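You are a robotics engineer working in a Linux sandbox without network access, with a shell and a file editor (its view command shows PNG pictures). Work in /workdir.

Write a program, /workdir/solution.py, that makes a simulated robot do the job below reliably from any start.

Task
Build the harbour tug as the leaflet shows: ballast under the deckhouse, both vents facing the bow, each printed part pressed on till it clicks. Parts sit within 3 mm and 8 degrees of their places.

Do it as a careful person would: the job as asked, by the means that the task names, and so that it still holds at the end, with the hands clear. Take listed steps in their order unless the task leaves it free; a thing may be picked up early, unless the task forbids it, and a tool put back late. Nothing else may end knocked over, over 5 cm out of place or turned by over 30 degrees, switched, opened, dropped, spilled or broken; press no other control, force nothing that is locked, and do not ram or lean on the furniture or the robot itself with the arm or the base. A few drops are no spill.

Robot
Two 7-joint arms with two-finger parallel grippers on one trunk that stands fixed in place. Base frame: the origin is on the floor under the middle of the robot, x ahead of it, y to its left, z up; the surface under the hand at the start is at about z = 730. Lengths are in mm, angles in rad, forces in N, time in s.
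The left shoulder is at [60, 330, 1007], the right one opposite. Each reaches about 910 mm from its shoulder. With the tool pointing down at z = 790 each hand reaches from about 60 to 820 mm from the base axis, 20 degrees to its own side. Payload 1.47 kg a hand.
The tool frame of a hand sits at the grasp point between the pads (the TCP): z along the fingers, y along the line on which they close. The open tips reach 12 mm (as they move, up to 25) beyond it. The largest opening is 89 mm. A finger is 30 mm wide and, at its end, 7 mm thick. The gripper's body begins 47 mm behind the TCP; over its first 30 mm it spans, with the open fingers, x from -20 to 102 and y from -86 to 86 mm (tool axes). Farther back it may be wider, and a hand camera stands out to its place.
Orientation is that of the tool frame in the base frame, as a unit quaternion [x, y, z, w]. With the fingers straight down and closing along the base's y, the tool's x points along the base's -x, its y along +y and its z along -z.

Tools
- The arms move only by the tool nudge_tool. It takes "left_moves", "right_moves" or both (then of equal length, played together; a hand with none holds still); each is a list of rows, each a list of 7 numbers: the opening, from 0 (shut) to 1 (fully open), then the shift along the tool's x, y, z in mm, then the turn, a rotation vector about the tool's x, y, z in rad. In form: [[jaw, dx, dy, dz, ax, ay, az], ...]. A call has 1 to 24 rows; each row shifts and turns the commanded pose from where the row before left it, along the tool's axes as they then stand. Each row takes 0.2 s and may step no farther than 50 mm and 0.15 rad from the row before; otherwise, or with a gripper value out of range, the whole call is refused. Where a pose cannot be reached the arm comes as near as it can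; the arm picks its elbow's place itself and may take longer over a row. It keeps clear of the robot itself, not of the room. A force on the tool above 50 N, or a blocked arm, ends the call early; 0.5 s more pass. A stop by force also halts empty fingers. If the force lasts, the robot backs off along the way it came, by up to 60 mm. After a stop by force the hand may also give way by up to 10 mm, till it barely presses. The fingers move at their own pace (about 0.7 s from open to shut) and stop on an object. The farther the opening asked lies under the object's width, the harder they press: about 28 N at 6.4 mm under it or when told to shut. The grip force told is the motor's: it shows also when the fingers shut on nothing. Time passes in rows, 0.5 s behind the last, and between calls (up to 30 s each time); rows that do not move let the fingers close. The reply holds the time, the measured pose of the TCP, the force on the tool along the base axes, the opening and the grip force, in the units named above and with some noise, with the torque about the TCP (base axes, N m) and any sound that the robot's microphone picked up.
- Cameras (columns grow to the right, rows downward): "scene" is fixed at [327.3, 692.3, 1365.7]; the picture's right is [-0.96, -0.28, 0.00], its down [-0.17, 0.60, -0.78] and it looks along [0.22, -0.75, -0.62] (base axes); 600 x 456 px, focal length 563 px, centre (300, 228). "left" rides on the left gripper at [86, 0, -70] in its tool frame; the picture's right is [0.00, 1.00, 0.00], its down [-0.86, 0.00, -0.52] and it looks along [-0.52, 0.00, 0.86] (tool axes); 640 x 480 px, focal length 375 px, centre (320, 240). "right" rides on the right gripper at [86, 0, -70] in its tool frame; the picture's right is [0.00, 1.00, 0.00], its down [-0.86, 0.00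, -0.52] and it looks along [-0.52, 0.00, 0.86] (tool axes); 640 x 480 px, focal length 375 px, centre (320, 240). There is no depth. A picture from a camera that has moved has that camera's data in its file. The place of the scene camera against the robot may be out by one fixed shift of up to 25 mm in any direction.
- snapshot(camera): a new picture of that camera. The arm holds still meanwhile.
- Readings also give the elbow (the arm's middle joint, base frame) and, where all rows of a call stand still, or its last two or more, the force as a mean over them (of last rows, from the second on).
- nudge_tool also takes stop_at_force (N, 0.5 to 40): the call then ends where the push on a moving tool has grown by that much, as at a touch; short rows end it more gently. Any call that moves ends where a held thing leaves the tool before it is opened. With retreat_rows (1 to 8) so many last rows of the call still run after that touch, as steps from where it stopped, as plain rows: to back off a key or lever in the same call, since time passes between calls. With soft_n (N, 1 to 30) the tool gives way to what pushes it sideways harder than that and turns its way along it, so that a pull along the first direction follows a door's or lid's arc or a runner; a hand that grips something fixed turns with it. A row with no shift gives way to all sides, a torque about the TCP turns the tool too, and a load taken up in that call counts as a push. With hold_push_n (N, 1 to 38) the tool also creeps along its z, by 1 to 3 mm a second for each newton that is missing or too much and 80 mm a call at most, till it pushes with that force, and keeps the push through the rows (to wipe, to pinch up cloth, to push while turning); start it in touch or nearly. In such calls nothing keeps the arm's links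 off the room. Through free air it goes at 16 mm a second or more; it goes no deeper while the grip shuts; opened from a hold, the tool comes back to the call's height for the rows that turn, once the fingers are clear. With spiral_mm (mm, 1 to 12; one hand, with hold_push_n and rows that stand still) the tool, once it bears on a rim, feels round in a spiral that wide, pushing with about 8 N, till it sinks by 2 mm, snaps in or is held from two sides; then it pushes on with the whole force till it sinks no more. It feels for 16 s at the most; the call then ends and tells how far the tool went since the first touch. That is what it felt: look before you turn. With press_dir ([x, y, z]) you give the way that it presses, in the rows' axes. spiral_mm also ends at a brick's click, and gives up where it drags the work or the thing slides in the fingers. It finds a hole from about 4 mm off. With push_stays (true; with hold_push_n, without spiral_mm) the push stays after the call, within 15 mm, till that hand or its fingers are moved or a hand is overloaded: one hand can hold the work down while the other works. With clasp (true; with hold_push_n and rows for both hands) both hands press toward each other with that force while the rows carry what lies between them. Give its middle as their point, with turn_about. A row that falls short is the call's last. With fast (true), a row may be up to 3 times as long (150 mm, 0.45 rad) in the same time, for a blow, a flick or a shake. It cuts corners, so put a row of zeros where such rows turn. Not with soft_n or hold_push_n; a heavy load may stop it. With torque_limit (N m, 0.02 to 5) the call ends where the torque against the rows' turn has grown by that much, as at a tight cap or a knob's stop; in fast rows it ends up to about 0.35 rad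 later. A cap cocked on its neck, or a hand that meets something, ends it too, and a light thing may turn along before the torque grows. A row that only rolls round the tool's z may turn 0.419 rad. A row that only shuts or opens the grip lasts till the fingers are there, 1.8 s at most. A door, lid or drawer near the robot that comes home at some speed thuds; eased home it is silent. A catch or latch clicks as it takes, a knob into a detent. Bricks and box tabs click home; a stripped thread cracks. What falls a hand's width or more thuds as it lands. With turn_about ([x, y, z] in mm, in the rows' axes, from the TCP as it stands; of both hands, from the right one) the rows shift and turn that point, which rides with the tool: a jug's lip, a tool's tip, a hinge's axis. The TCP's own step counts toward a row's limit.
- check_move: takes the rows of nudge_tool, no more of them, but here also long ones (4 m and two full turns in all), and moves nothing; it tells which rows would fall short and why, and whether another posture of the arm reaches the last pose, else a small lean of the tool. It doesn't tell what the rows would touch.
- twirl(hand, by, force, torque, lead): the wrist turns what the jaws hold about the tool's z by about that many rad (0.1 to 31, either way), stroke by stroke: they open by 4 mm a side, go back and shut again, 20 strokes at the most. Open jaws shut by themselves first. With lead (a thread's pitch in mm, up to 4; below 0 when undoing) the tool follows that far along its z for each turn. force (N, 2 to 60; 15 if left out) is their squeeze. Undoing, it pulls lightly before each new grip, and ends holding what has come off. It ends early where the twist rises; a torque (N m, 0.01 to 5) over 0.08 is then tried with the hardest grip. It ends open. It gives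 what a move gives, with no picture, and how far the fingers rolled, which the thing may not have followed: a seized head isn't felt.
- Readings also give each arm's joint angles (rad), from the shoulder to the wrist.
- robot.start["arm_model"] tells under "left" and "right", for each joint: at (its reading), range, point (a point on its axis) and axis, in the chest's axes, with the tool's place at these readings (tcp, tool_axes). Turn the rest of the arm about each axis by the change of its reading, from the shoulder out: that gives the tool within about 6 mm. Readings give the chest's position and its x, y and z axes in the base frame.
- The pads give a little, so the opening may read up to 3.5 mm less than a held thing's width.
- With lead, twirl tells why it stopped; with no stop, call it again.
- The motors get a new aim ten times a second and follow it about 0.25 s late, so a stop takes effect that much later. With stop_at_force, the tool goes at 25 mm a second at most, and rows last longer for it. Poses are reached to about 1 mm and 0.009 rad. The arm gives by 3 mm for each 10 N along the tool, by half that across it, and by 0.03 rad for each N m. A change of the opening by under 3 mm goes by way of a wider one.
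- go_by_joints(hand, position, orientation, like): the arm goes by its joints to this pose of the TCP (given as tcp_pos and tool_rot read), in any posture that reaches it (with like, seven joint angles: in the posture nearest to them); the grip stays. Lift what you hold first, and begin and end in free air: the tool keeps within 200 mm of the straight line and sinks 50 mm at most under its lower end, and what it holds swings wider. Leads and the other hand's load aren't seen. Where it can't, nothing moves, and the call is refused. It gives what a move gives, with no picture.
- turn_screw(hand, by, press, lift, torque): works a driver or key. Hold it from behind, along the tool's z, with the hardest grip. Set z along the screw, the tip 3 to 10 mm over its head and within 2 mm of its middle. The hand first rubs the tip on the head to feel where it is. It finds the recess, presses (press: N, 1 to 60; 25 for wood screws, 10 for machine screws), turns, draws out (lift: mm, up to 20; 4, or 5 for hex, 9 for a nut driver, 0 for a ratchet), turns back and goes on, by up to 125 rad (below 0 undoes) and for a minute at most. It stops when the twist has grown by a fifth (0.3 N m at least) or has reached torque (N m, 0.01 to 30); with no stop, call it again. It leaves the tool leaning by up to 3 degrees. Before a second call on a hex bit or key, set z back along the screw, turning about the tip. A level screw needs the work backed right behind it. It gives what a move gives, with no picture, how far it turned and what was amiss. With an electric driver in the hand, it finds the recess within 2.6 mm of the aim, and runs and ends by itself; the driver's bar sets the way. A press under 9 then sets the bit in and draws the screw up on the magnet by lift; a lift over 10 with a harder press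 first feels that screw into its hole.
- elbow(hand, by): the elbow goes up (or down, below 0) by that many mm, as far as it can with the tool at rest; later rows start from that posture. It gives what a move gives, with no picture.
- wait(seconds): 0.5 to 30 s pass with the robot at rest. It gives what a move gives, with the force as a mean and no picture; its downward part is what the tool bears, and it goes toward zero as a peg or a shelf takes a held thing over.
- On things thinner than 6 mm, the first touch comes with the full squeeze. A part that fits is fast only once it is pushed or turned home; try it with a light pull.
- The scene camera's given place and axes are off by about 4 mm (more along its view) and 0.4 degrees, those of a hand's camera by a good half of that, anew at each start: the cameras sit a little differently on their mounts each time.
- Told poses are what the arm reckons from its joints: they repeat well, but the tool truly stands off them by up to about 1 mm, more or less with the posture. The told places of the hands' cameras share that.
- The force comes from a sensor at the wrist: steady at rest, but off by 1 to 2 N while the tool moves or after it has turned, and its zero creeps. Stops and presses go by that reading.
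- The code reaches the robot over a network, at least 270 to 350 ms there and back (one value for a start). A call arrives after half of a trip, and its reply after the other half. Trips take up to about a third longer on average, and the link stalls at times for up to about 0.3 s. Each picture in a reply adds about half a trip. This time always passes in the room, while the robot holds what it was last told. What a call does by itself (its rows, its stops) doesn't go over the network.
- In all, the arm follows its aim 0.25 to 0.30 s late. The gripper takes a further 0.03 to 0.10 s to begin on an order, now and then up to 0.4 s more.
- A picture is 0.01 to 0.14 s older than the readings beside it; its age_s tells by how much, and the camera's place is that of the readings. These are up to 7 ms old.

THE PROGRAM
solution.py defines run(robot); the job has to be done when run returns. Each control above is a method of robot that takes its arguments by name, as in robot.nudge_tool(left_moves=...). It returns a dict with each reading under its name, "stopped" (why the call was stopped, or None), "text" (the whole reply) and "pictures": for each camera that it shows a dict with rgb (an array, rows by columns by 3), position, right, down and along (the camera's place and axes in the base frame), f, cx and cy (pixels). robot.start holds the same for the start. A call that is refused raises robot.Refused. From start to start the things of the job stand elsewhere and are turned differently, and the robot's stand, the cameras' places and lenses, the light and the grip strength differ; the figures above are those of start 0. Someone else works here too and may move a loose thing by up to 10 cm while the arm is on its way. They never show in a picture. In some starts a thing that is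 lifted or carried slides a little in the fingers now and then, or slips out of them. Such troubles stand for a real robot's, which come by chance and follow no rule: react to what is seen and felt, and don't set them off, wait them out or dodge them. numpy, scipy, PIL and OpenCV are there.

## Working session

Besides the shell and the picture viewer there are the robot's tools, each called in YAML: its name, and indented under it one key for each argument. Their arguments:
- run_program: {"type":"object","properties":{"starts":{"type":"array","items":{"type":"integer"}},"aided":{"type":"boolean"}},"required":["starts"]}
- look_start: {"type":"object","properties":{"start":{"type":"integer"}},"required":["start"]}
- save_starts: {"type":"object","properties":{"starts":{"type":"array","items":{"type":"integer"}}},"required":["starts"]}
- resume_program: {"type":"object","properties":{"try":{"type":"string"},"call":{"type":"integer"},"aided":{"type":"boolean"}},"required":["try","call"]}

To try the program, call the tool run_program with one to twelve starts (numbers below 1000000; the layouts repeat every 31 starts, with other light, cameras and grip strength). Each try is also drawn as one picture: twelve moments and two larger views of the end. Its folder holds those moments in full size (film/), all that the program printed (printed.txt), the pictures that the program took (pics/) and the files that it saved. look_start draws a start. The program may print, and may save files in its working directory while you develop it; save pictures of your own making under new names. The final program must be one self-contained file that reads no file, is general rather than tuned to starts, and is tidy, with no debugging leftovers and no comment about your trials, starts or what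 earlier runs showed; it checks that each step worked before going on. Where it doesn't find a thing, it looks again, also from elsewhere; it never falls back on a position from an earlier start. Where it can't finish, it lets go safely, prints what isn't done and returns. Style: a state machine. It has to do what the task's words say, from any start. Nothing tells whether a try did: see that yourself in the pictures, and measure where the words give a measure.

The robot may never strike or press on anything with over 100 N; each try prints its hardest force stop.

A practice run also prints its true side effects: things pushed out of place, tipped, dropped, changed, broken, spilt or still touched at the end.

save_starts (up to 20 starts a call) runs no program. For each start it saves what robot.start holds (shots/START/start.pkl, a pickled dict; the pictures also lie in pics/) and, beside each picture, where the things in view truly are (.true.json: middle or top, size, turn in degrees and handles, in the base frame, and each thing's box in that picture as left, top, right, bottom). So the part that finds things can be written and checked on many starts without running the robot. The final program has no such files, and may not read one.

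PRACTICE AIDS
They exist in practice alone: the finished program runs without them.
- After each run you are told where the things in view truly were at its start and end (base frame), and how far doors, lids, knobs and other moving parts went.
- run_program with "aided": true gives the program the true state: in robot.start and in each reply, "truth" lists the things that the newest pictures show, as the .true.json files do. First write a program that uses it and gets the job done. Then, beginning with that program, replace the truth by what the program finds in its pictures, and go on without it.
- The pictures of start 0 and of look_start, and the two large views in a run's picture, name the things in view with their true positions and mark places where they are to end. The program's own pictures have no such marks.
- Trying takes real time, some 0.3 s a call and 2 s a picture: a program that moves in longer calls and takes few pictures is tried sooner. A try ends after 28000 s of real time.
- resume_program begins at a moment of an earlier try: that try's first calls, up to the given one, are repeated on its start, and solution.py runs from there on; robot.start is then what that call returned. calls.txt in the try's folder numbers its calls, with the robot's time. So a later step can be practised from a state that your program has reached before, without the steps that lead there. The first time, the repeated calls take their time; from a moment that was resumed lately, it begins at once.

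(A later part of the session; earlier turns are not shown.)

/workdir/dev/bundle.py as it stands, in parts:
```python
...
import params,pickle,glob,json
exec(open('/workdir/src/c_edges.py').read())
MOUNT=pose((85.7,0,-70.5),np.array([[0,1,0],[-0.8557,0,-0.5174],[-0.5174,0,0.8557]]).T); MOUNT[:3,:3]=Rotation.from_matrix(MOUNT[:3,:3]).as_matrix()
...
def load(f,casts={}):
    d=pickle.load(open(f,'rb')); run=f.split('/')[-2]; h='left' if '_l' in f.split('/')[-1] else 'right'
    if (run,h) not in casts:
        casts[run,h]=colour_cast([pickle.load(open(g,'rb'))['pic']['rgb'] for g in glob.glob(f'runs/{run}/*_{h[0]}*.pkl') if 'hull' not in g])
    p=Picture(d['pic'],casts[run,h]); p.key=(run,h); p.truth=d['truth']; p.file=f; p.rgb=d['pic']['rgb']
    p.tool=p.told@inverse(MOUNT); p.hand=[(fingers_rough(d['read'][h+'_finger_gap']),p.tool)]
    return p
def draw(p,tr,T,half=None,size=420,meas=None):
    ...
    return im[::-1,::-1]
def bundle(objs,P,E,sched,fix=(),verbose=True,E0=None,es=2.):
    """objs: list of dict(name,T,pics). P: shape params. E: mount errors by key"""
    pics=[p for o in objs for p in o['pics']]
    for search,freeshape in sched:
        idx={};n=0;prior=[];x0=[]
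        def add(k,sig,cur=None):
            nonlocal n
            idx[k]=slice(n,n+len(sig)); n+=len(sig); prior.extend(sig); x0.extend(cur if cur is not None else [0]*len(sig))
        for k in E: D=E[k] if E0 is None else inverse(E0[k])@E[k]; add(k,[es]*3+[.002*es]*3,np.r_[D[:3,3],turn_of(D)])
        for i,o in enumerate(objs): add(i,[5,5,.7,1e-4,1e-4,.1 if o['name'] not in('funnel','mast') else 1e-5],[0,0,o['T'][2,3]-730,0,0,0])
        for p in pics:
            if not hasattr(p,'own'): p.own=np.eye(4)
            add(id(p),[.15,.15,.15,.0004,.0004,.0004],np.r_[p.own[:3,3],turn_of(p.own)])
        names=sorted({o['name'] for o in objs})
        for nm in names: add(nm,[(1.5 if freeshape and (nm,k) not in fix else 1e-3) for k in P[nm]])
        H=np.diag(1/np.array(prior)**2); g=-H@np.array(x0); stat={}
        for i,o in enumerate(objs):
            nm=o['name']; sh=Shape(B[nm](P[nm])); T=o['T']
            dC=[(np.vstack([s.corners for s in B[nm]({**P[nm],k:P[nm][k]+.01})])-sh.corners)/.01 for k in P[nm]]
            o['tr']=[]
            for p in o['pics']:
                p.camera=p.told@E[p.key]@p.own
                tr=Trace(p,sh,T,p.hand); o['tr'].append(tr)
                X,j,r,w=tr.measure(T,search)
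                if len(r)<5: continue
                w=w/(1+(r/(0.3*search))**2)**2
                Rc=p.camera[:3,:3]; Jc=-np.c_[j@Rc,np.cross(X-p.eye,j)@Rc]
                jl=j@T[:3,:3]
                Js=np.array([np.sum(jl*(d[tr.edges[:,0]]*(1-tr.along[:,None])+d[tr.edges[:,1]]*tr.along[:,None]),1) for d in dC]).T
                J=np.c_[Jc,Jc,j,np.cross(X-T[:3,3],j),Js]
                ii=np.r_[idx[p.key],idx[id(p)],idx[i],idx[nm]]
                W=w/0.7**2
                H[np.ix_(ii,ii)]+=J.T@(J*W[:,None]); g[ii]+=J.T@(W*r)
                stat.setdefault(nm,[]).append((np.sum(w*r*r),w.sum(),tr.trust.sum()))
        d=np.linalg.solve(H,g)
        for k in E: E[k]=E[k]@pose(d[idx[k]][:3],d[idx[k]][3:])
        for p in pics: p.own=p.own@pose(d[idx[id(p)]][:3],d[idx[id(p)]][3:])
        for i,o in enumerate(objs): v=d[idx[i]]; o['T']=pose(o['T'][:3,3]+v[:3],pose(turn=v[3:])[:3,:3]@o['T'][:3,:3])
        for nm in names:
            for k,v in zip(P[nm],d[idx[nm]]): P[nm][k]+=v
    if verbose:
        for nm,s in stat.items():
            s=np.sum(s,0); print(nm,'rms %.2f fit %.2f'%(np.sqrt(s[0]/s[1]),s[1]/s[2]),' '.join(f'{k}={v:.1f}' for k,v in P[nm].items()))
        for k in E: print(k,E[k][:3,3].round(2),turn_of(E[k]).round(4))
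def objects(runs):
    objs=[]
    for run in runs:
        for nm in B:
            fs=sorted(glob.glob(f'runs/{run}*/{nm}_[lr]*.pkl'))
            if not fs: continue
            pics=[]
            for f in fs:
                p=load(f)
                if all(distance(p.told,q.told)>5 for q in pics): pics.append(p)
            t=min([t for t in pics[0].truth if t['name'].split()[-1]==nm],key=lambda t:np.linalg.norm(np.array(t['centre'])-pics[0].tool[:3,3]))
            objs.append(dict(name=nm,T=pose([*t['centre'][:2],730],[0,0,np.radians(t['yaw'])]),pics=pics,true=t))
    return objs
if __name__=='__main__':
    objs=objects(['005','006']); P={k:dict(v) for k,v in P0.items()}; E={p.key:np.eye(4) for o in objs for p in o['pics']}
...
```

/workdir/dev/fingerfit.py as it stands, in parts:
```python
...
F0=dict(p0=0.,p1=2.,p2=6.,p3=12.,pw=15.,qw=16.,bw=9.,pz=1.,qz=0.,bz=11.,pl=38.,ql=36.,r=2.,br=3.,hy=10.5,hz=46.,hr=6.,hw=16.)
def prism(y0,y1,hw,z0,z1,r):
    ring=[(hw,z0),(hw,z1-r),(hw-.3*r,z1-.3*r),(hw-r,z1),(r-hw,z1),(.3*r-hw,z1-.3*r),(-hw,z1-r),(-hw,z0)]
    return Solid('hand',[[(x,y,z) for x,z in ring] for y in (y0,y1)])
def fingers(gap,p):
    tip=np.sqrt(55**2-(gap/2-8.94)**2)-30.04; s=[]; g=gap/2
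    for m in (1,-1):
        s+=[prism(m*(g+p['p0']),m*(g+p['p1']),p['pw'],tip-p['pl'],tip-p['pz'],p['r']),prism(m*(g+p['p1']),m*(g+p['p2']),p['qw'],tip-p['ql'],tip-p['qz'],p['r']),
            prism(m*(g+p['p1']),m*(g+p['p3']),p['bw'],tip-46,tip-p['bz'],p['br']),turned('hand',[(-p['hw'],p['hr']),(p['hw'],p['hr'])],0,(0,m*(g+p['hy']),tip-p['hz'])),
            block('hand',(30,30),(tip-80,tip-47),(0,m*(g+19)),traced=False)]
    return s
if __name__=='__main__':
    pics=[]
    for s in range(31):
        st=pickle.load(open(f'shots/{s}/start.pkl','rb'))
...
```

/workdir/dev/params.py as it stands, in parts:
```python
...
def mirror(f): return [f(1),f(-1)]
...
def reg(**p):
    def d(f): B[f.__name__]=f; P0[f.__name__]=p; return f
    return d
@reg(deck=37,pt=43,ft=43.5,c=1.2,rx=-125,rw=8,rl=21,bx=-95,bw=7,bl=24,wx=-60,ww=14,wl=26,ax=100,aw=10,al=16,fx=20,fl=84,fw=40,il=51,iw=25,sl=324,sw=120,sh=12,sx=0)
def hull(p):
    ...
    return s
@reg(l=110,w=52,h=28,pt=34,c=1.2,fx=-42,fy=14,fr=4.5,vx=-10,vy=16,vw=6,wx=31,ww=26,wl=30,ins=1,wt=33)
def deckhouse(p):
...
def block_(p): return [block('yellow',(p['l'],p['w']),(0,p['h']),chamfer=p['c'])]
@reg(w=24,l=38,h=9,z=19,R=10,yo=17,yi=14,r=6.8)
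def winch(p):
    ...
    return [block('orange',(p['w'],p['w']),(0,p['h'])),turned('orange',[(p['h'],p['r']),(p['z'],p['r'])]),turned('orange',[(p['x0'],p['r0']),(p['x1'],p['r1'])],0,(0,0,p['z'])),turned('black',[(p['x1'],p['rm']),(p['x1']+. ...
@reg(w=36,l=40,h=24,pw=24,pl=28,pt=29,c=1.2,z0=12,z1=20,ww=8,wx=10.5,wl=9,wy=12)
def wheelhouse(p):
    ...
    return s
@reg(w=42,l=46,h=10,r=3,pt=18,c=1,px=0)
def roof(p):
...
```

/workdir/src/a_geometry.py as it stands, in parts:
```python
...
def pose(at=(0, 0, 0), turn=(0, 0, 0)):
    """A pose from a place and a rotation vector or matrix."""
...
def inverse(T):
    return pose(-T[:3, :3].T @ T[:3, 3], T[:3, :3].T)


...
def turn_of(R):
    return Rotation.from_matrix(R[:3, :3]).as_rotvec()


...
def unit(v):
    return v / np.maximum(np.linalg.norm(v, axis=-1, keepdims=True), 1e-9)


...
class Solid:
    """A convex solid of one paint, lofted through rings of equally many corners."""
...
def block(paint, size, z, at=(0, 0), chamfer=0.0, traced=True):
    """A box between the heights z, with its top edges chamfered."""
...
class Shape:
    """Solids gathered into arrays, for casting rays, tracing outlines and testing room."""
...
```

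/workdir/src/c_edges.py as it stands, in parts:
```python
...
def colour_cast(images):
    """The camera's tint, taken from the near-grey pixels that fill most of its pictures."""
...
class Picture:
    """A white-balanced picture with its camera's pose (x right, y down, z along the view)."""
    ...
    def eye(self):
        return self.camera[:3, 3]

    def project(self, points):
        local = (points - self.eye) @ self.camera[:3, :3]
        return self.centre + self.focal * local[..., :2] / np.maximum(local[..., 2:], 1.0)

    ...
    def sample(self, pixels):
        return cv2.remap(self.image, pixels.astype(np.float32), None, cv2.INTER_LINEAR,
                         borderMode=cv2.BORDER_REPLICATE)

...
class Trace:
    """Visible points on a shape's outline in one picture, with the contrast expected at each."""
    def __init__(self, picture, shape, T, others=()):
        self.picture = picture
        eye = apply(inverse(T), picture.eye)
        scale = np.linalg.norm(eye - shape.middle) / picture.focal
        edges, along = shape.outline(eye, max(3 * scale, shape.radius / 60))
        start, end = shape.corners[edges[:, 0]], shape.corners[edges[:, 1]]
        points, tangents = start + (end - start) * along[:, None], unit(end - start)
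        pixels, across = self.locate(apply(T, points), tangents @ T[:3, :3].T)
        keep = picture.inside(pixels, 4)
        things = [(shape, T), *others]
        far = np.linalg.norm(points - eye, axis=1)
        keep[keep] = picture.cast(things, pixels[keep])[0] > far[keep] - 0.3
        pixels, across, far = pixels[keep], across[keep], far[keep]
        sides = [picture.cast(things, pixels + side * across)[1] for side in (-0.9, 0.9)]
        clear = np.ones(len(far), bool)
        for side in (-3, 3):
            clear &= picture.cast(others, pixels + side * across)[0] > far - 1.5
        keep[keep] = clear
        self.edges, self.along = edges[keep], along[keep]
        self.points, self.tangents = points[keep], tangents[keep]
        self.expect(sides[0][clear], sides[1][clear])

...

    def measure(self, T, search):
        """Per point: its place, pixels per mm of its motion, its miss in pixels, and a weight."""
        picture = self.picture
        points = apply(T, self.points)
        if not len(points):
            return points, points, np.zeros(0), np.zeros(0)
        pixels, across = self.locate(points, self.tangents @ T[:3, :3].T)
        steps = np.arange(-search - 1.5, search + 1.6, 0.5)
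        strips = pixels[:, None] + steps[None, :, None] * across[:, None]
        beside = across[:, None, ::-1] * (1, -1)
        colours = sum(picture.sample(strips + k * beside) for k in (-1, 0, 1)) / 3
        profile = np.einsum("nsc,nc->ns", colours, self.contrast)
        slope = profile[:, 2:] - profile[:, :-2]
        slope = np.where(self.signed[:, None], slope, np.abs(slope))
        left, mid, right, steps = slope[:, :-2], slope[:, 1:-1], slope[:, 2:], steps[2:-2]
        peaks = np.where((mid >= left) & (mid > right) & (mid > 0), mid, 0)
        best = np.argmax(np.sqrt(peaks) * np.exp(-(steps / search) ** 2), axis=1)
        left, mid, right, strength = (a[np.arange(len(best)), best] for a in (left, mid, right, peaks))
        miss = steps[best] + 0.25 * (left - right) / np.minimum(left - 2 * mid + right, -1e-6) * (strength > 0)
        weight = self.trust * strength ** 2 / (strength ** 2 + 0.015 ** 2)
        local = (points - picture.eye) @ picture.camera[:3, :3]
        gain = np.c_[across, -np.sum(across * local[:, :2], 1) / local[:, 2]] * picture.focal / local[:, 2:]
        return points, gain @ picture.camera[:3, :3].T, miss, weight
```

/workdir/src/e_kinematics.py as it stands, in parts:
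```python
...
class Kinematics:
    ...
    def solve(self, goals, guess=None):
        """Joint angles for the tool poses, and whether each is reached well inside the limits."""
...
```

View /workdir/dev/m.png

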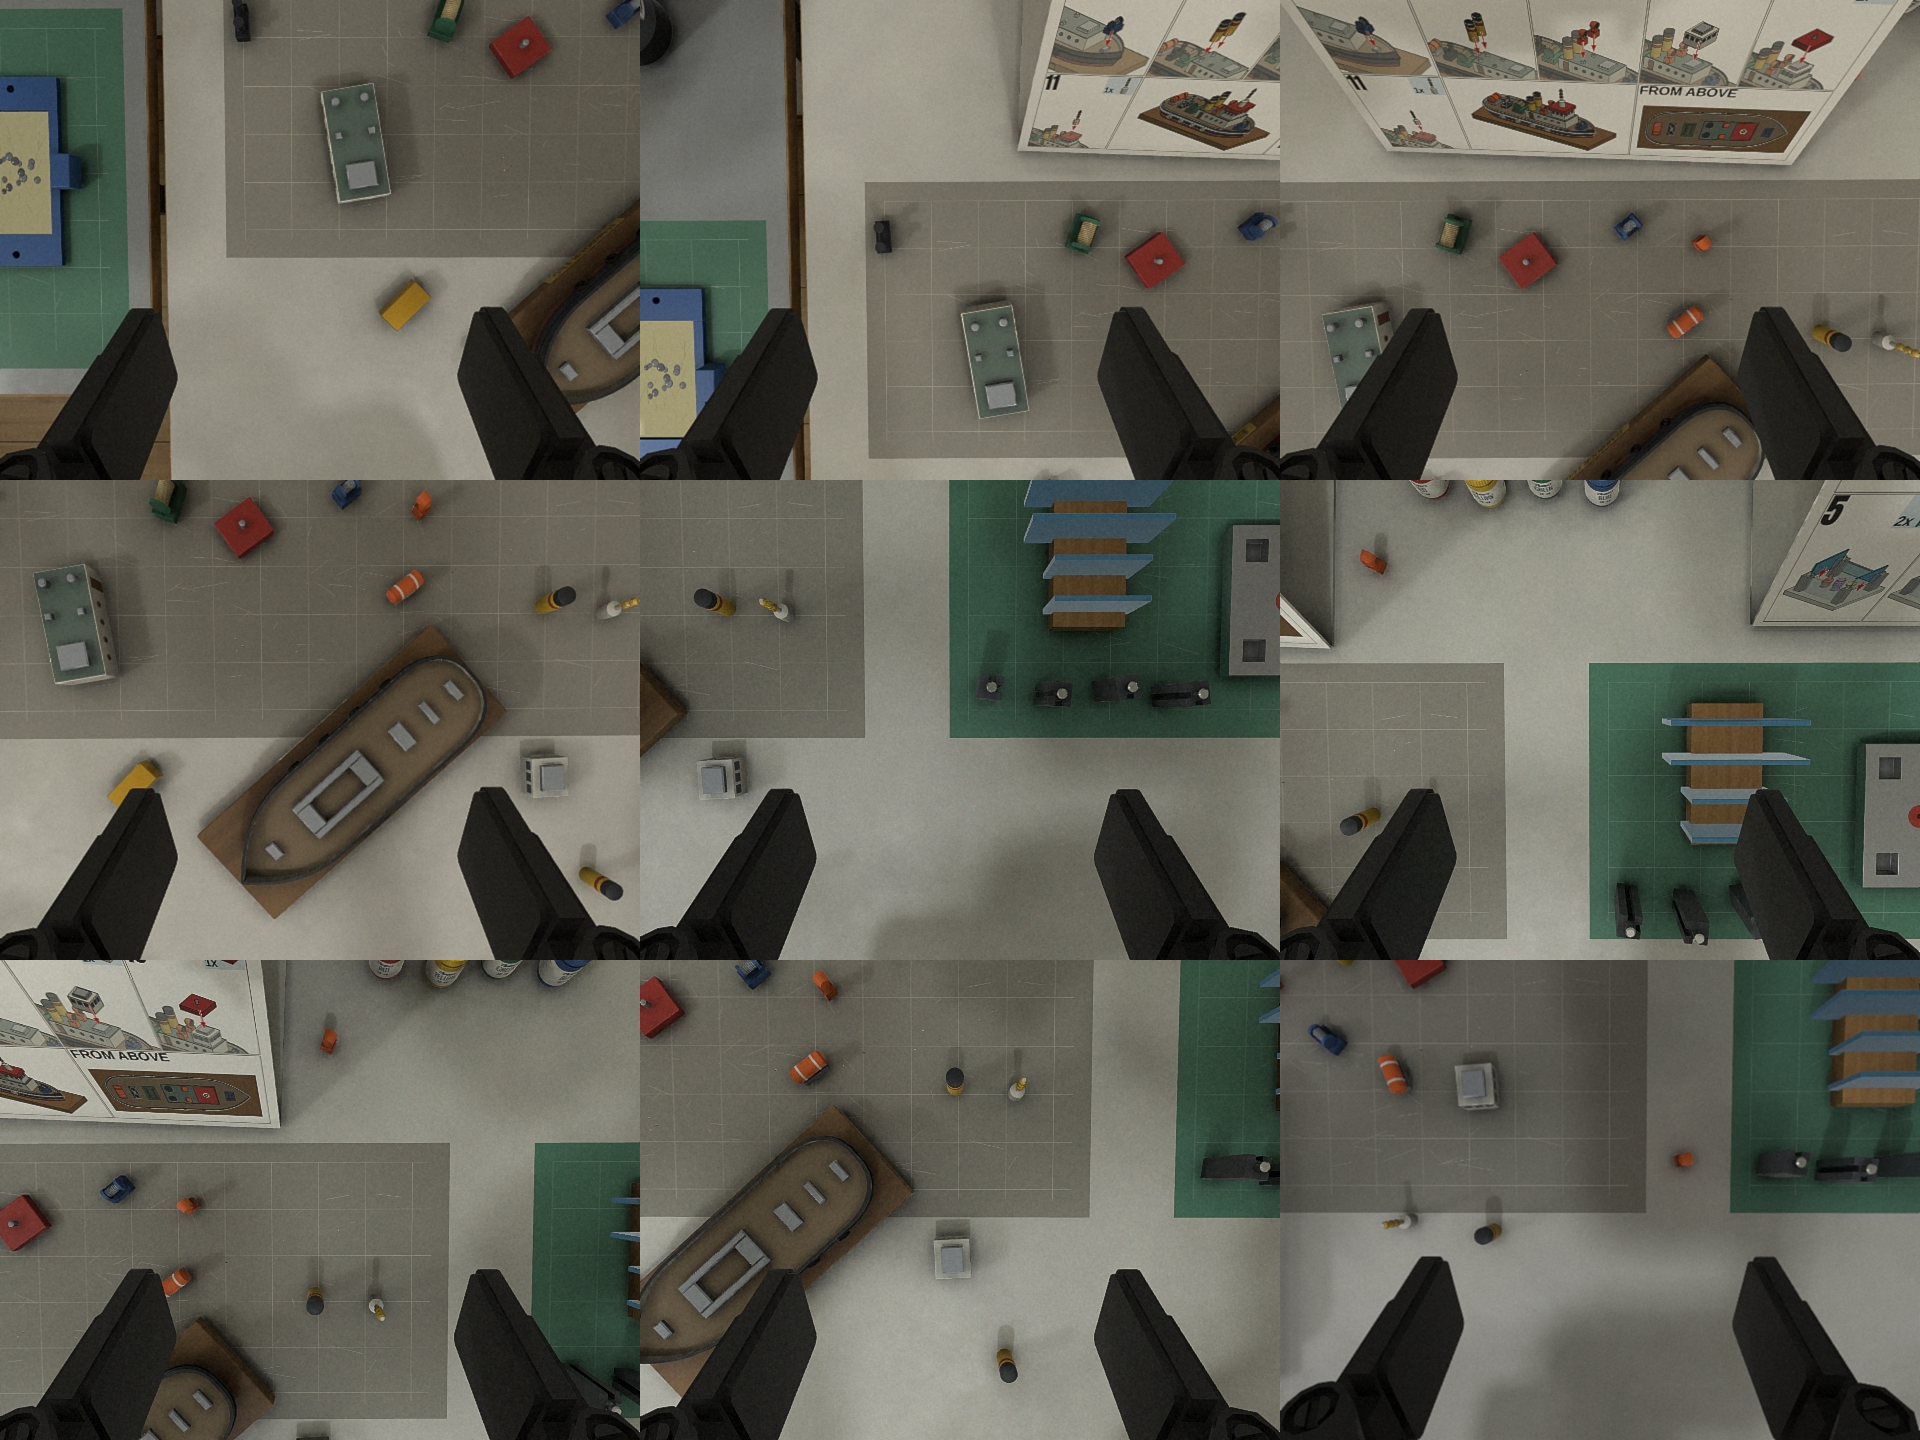

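```bash
cd /workdir; python3 - <<'E'
s=open('src/c_edges.py').read()
s=s.replace('''        self.points, self.tangents = points[keep], tangents[keep]
''','''        self.points, self.tangents, self.across = points[keep], tangents[keep], across[clear]
''')
s=s.replace('''    def measure(self, T, search):''','''    def support(self, poses, width=1.2):
        """For many nearby poses, the summed evidence for the outline (trust.sum() at best)."""
        if not len(self.points):
            return np.zeros(len(poses))
        pixels = self.picture.project(self.points @ poses[:, :3, :3].transpose(0, 2, 1) + poses[:, None, :3, 3])
        step = self.picture.sample(pixels + width * self.across) - self.picture.sample(pixels - width * self.across)
        slope = np.einsum("knc,nc->kn", step, self.contrast)
        slope = np.where(self.signed, slope, np.abs(slope))
        return (slope / (np.abs(slope) + 0.04)) @ self.trust

    def measure(self, T, search):''')
open('src/c_edges.py','w').write(s)

s=open('dev/params.py').read()
a=s.index('@reg(deck=37'); b=s.index('@reg(l=110')
s=s[:a]+'''STX=[-146,-140,-130,-118,-100,60,80,100,120,135]
@reg(deck=42,pt=47,ft=49,c=1.,rx=-126.5,rw=8,rl=20,bx=-95.5,bw=7,bl=24,wx=-61.5,ww=14,wl=26,ax=102.5,aw=10,al=16,fx=20.5,fl=84,fw=39.6,il=51,iw=25,sl=324,sw=120,sh=16,sx=0.3,
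  x0=-150,x1=150,th=3,h0=49,h1=49,h2=50,h3=51.5,h4=53,h5=55,**{f'b{i}':v for i,v in enumerate([15,27,37,43.5,47,47,44,36,25,14])})
def hull(p):
    d=p['deck']
    s=[block('wood',(p['sl'],p['sw']),(0,p['sh']),(p['sx'],0))]
    half=[(x,p[f'b{i}'],p[h]) for i,(x,h) in enumerate(zip(STX,['h0']*5+['h1','h2','h3','h4','h5']))]
    ring=np.array([(p['x0'],0,p['h0'])]+half+[(p['x1'],0,p['h5'])]+[(x,-y,z) for x,y,z in half[::-1]])
    t=unit(np.roll(ring,-1,0)[:,:2]-ring[:,:2]); n=np.c_[t[:,1],-t[:,0]]; m=n+np.roll(n,1,0); m=m/np.sum(m*n,1)[:,None]
    inner=ring[:,:2]+p['th']*m
    lay=lambda xy,z:np.c_[xy,np.full(len(xy),z)]
    s+=[Solid('black',[lay(ring[:,:2],16),lay(ring[:,:2],d-.1)],False),Solid('deck',[lay(inner,d-.1),lay(inner,d)],False)]
    for i in range(len(ring)):
        s.append(Solid('black',[[(*ring[k,:2],d-5),(*ring[k,:2],ring[k,2]),(*inner[k],ring[k,2]),(*inner[k],d-5)] for k in (i,(i+1)%len(ring))]))
    for k in 'rbwa': s.append(block('peg',(p[k+'w'],p[k+'l']),(d,p['pt']),(p[k+'x'],0),p['c']))
    s+=mirror(lambda m:block('peg',(p['fl'],(p['fw']-p['iw'])/2),(d,p['ft']),(p['fx'],m*(p['fw']+p['iw'])/4),p['c']))
    s+=mirror(lambda m:block('peg',((p['fl']-p['il'])/2,p['iw']),(d,p['ft']),(p['fx']+m*(p['fl']+p['il'])/4,0),p['c']))
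    return s
'''+s[b:]
s=s.replace("@reg(l=110,w=52,h=28,pt=34,c=1.2,fx=-42,fy=14,fr=4.5,vx=-10,vy=16,vw=6,wx=31,ww=26,wl=30,ins=1,wt=33)","@reg(l=110,w=52,h=26,pt=34,c=1.,fx=-41,fy=14,fr=4,vx=-9,vy=16,vw=5.6,wx=32,ww=24,wl=28,ins=1,wt=32)")
s=s.replace("pw=24,pl=28,pt=29,c=1.2,z0=12,z1=20,ww=8,wx=10.5","pw=22,pl=26,pt=29,c=1.,z0=11,z1=20,ww=8,wx=11").replace("yo=17,yi=14","yo=15,yi=12").replace("@reg(w=42,l=46,h=10","@reg(w=42,l=46,h=9")
s+='''
def prism(y0,y1,hw,z0,z1,r):
    ring=[(hw,z0),(hw,z1-r),(hw-.3*r,z1-.3*r),(hw-r,z1),(r-hw,z1),(.3*r-hw,z1-.3*r),(-hw,z1-r),(-hw,z0)]
    return Solid('hand',[[(x,y,z) for x,z in ring] for y in (y0,y1)])
F0=dict(p0=0.1,p1=1.5,p2=6.8,p3=13.8,pw=15.,qw=16.,bw=8.,pz=.8,qz=0.8,bz=9.5,r=2.3,br=3.)
def fingers(gap,p):
    tip=np.sqrt(55**2-(gap/2-8.94)**2)-30.04; s=[]; g=gap/2
    for m in (1,-1):
        s+=[prism(m*(g+p['p0']),m*(g+p['p1']),p['pw'],tip-38,tip-p['pz'],p['r']),prism(m*(g+p['p1']),m*(g+p['p2']),p['qw'],tip-36,tip-p['qz'],p['r']),
            prism(m*(g+p['p1']),m*(g+p['p3']),p['bw'],tip-46,tip-p['bz'],p['br']),block('hand',(33,18),(tip-80,tip-38),(0,m*(g+10.5)),traced=False),
            block('hand',(30,30),(tip-80,tip-45),(0,m*(g+25)),traced=False)]
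    return s
'''
open('dev/params.py','w').write(s)

s=open('dev/bundle.py').read()
s=s.replace("p.tool=p.told@inverse(MOUNT);","p.gap=d['read'][h+'_finger_gap']; p.tool=p.told@inverse(MOUNT);")
s=s.replace("        H=np.diag(1/np.array(prior)**2)","        add('F',[.7 if freeshape else 1e-3]*len(P['F']))\n        H=np.diag(1/np.array(prior)**2)")
s=s.replace("        d=np.linalg.solve(H,g)\n","""        for k in E:
            for p in [p for p in pics if p.key==k][::3][:3]+[p for p in extra if p.key==k]:
                sh=Shape(fingers(p.gap,P['F'])); dC=[(np.vstack([s.corners for s in fingers(p.gap,{**P['F'],a:P['F'][a]+.01})])-sh.corners)/.01 for a in P['F']]
                p.camera=MOUNT@E[k]; tr=Trace(p,sh,np.eye(4)); tr.trust=tr.trust*tr.signed
                X,j,r,w=tr.measure(np.eye(4),search); w=w/(1+(r/(0.3*search))**2)**2
                Rc=p.camera[:3,:3]; J=np.c_[-j@Rc,-np.cross(X-p.eye,j)@Rc,np.array([np.sum(j*(d[tr.edges[:,0]]*(1-tr.along[:,None])+d[tr.edges[:,1]]*tr.along[:,None]),1) for d in dC]).T]
                ii=np.r_[idx[k],idx['F']]; W=w/.7**2; H[np.ix_(ii,ii)]+=J.T@(J*W[:,None]); g[ii]+=J.T@(W*r); stat.setdefault('F',[]).append((np.sum(w*r*r),w.sum(),tr.trust.sum()))
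                p.camera=p.told@E[k]@getattr(p,'own',np.eye(4))
        d=np.linalg.solve(H,g)
""").replace("        for nm in names:\n            for k,v","        for nm in names+['F']:\n            for k,v").replace("E0=None,es=2.):","E0=None,es=2.,extra=()):")
s=s.replace("def objects(runs):","""def calib(pics,F):
    sh=Shape(fingers(pics[0].gap,F)); E=np.eye(4); keep=[p.camera for p in pics]
    for p in pics: p.camera=MOUNT
    trs=[Trace(p,sh,np.eye(4)) for p in pics]
    for t in trs: t.trust=t.trust*t.signed
    g=np.array(list(itertools.product(np.arange(-4,4.1,.5),np.arange(-4,4.1,.5),np.arange(-7,7.1,1))))@MOUNT[:3,:3].T
    G=np.tile(np.eye(4),(len(g),1,1)); G[:,:3,3]=g; T=G[np.argmax(sum(t.support(G,2) for t in trs))]
    for search in (4,3,2,2,1.5):
        E=inverse(MOUNT)@inverse(T)@MOUNT
        H=np.diag(1/np.array([2,2,3,.002,.002,.002])**2); b=-H@np.r_[E[:3,3],turn_of(E)]
        for p in pics:
            p.camera=MOUNT@E; tr=Trace(p,sh,np.eye(4)); tr.trust=tr.trust*tr.signed
            X,j,r,w=tr.measure(np.eye(4),search); w=w/(1+(r/(0.3*search))**2)**2/.7**2; Rc=p.camera[:3,:3]; J=np.c_[-j@Rc,-np.cross(X-p.eye,j)@Rc]
            H+=J.T@(J*w[:,None]); b+=J.T@(w*r)
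        d=np.linalg.solve(H,b); E=E@pose(d[:3],d[3:]); T=MOUNT@inverse(E)@inverse(MOUNT)
    for p,c in zip(pics,keep): p.camera=c
    return E
def objects(runs):""")
s=s[:s.index("if __name__")]
open('dev/bundle.py','w').write(s)
E
cat > dev/b2.py <<'E'
from bundle import *
objs=objects(['005','006','008_start6','008_start11','008_start25']); P={k:dict(v) for k,v in P0.items()}; P['F']=dict(F0)
pics=[p for o in objs for p in o['pics']]
E={k:calib([p for p in pics if p.key==k][:3],F0) for k in sorted({p.key for p in pics})}
for k in E: print(k,E[k][:3,3].round(2),turn_of(E[k]).round(4))
extra=[]
for k in (2,3):
    d=pickle.load(open(f'runs/006_start0/own{k}.pkl','rb')); p=Picture(d['pic'],colour_cast([d['pic']['rgb']])); p.gap=d['read']['left_finger_gap']; p.key=('006_start0','left'); extra.append(p)
fix={(n,'c') for n in P}
bundle(objs,P,E,[(4,0),(4,0),(4,1),(4,1),(3,1),(3,1),(3,1),(2,1),(2,1),(2,1),(1.5,1),(1.5,1),(1.5,1)],fix,extra=extra)
for o in objs: print(o['name'],o['pics'][-1].key[1],(o['T'][:3,3]-[*o['true']['centre'][:2],730]).round(2),np.std([p.own[:3,3] for p in o['pics']],0).round(2),end=' | ')
print()
for k in E: e=inverse(E[k])@calib([p for p in pics if p.key==k][:3],P['F']); print(k,e[:3,3].round(2),turn_of(e).round(4))
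pickle.dump((P,E),open('dev/fit.pkl','wb'))
o=[o for o in objs if o['name']=='hull'][2]
cv2.imwrite('dev/m.png',np.hstack([draw(o['pics'][k],o['tr'][k],o['T'],size=950)[100:850] for k in (1,2)]))
E
time python3 dev/b2.py
```

```text
('005_start22', 'left') [-1.16  1.65  0.14] [-0.001   0.0007  0.0014]
('005_start22', 'right') [-0.92  1.76  2.28] [-0.0005 -0.0013 -0.0005]
('006_start0', 'left') [-1.25 -1.    2.78] [-0.0013 -0.0001 -0.0024]
('006_start0', 'right') [-2.46  0.62 -1.31] [ 0.0005 -0.0013 -0.0001]
('008_start11', 'left') [-2.65 -0.8  -1.34] [-0.      0.0003  0.0018]
('008_start11', 'right') [-0.03 -0.08  3.4 ] [0.0004 0.0011 0.0017]
('008_start25', 'left') [ 0.72 -0.36  1.3 ] [0.0007 0.0015 0.0035]
('008_start25', 'right') [ 1.5  -0.92  0.31] [ 0.0007 -0.0005 -0.0016]
('008_start6', 'left') [ 2.84 -0.78  2.98] [ 0.0009 -0.0009 -0.0023]
('008_start6', 'right') [ 0.75  1.77 -3.59] [-0.0001 -0.0016 -0.0017]
hull rms 0.24 fit 0.38 deck=42.5 pt=47.5 ft=49.5 c=1.0 rx=-124.9 rw=8.1 rl=20.0 bx=-94.0 bw=7.0 bl=24.0 wx=-60.1 ww=14.0 wl=26.1 ax=103.3 aw=10.0 al=16.0 fx=21.6 fl=83.8 fw=39.2 il=50.8 iw=25.1 sl=322.3 sw=118.8 sh=17.6 sx=1.6 x0=-148.6 x1=151.7 th=3.6 h0=48.0 h1=47.7 h2=48.6 h3=50.1 h4=51.7 h5=54.3 b0=18.9 b1=29.7 b2=38.0 b3=43.6 b4=46.3 b5=46.4 b6=43.7 b7=36.6 b8=25.2 b9=15.4
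deckhouse rms 0.14 fit 0.73 l=109.8 w=51.9 h=25.6 pt=33.5 c=1.0 fx=-40.9 fy=14.0 fr=4.0 vx=-9.0 vy=16.0 vw=5.7 wx=32.0 ww=24.0 wl=28.0 ins=1.1 wt=31.7
winch rms 0.19 fit 0.60 w=23.5 l=37.4 h=9.2 z=18.6 R=9.9 yo=15.0 yi=12.0 r=6.8
windlass rms 0.18 fit 0.64 w=17.7 l=25.6 h=9.0 z=15.5 R=6.9 yo=10.0 yi=6.9 r=4.3
raft rms 0.17 fit 0.63 w=15.2 l=29.3 h=9.3 z=15.8 R=7.9 y0=16.4 y1=19.0 r1=4.8 by=9.0 bw=2.3
funnel rms 0.17 fit 0.66 r=8.4 R=8.6 z0=22.7 z1=26.7 z2=30.8 h=38.9
vent rms 0.22 fit 0.54 w=12.4 h=11.5 r=4.4 z=21.6 x0=-4.0 r0=5.2 x1=6.5 r1=6.5 rm=5.2 x2=1.0 r2=5.7
wheelhouse rms 0.19 fit 0.61 w=35.7 l=39.7 h=23.1 pw=21.7 pl=25.8 pt=28.4 c=1.0 z0=10.8 z1=19.9 ww=8.0 wx=11.0 wl=9.0 wy=12.0
mast rms 0.18 fit 0.63 R=7.5 h=15.9 h2=17.4 r=1.8 t=53.8 z=29.0 dz=8.9 lr=3.9 lh=5.1 lt=2.7
block rms 0.21 fit 0.56 l=49.8 w=23.9 h=17.0 c=1.0
bollard rms 0.19 fit 0.58 w=13.7 l=33.4 h=9.1 y=10.0 r=3.9 R=5.1 zc=23.4 t=25.3 bz=17.0 bw=4.5 bl=31.6
roof rms 0.19 fit 0.60 w=41.3 l=45.2 h=8.5 r=3.0 pt=17.1 c=1.0 px=-0.0
F rms 0.17 fit 0.66 p0=-0.0 p1=1.5 p2=6.8 p3=13.8 pw=14.6 qw=15.9 bw=7.9 pz=1.3 qz=0.8 bz=9.8 r=2.5 br=2.8
('005_start22', 'left') [-0.92  1.71  0.07] [-0.0008 -0.0012  0.0017]
('005_start22', 'right') [-0.95  1.97  1.95] [-0.0001 -0.0011 -0.0007]
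('006_start0', 'left') [-1.33 -0.86  2.56] [-0.0013  0.0004 -0.0031]
('006_start0', 'right') [-2.6   0.75 -1.48] [ 0.0005 -0.0002 -0.0003]
('008_start11', 'left') [-2.61 -0.52 -1.47] [ 0.0019 -0.0005  0.0013]
('008_start11', 'right') [-0.27  0.22  3.08] [0.0013 0.0032 0.0019]
('008_start25', 'left') [ 0.93 -0.09  1.13] [ 0.0019 -0.0001  0.004 ]
('008_start25', 'right') [ 1.39 -0.51 -0.06] [ 0.0028  0.0005 -0.0015]
('008_start6', 'left') [ 3.18 -0.52  2.9 ] [ 0.0028 -0.004  -0.0026]
('008_start6', 'right') [ 0.72  1.92 -3.91] [-0.001  -0.0017 -0.0021]
hull right [-2.07  0.53  0.12] [0.29 0.17 0.21] | deckhouse left [ 0.12 -0.07  1.16] [0.11 0.1  0.09] | winch left [0.75 0.13 0.98] [0.16 0.05 0.03] | windlass right [-0.86  0.38  0.14] [0.12 0.09 0.02] | raft left [ 0.58 -1.13  0.51] [0.08 0.14 0.04] | funnel right [-0.44  0.12 -0.28] [0.11 0.08 0.02] | vent left [ 0.29 -0.17  1.01] [0.06 0.05 0.01] | wheelhouse right [-0.77  0.59  0.3 ] [0.07 0.04 0.03] | mast right [-1.17  0.74 -0.19] [0.09 0.07 0.01] | block left [0.2  0.45 1.72] [0.17 0.19 0.06] | bollard left [ 0.17 -0.33  0.81] [0.22 0.17 0.02] | roof right [-0.19 -0.47  1.08] [0.04 0.05 0.05] | hull right [-1.37  0.93  0.53] [0.25 0.18 0.18] | hull right [-0.92  1.23 -0.5 ] [0.2  0.24 0.16] | hull right [ 1.23 -1.54  0.31] [0.17 0.13 0.14] | 
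('005_start22', 'left') [-0.2   0.18 -0.15] [ 0.0008  0.0016 -0.0001]
('005_start22', 'right') [0.   0.01 0.09] [0.0005 0.     0.    ]
('006_start0', 'left') [0.09 0.01 0.01] [ 0.0001 -0.0005  0.0005]
('006_start0', 'right') [ 0.15  0.03 -0.03] [ 0.0003 -0.0011  0.0002]
('008_start11', 'left') [-0.03 -0.05 -0.1 ] [-0.0011  0.0007  0.0007]
('008_start11', 'right') [ 0.25 -0.06  0.1 ] [-0.0001 -0.0022 -0.0002]
('008_start25', 'left') [-0.17 -0.04 -0.07] [-0.0004  0.0013 -0.0003]
('008_start25', 'right') [ 0.09 -0.19  0.12] [-0.0012 -0.0009 -0.0002]
('008_start6', 'left') [-0.31  0.02 -0.17] [-0.0005  0.0029  0.0003]
('008_start6', 'right') [0.06 0.13 0.11] [ 0.002  -0.0003  0.0005]
real	1m7.228s
user	1m39.993s
sys	0m3.459s
```

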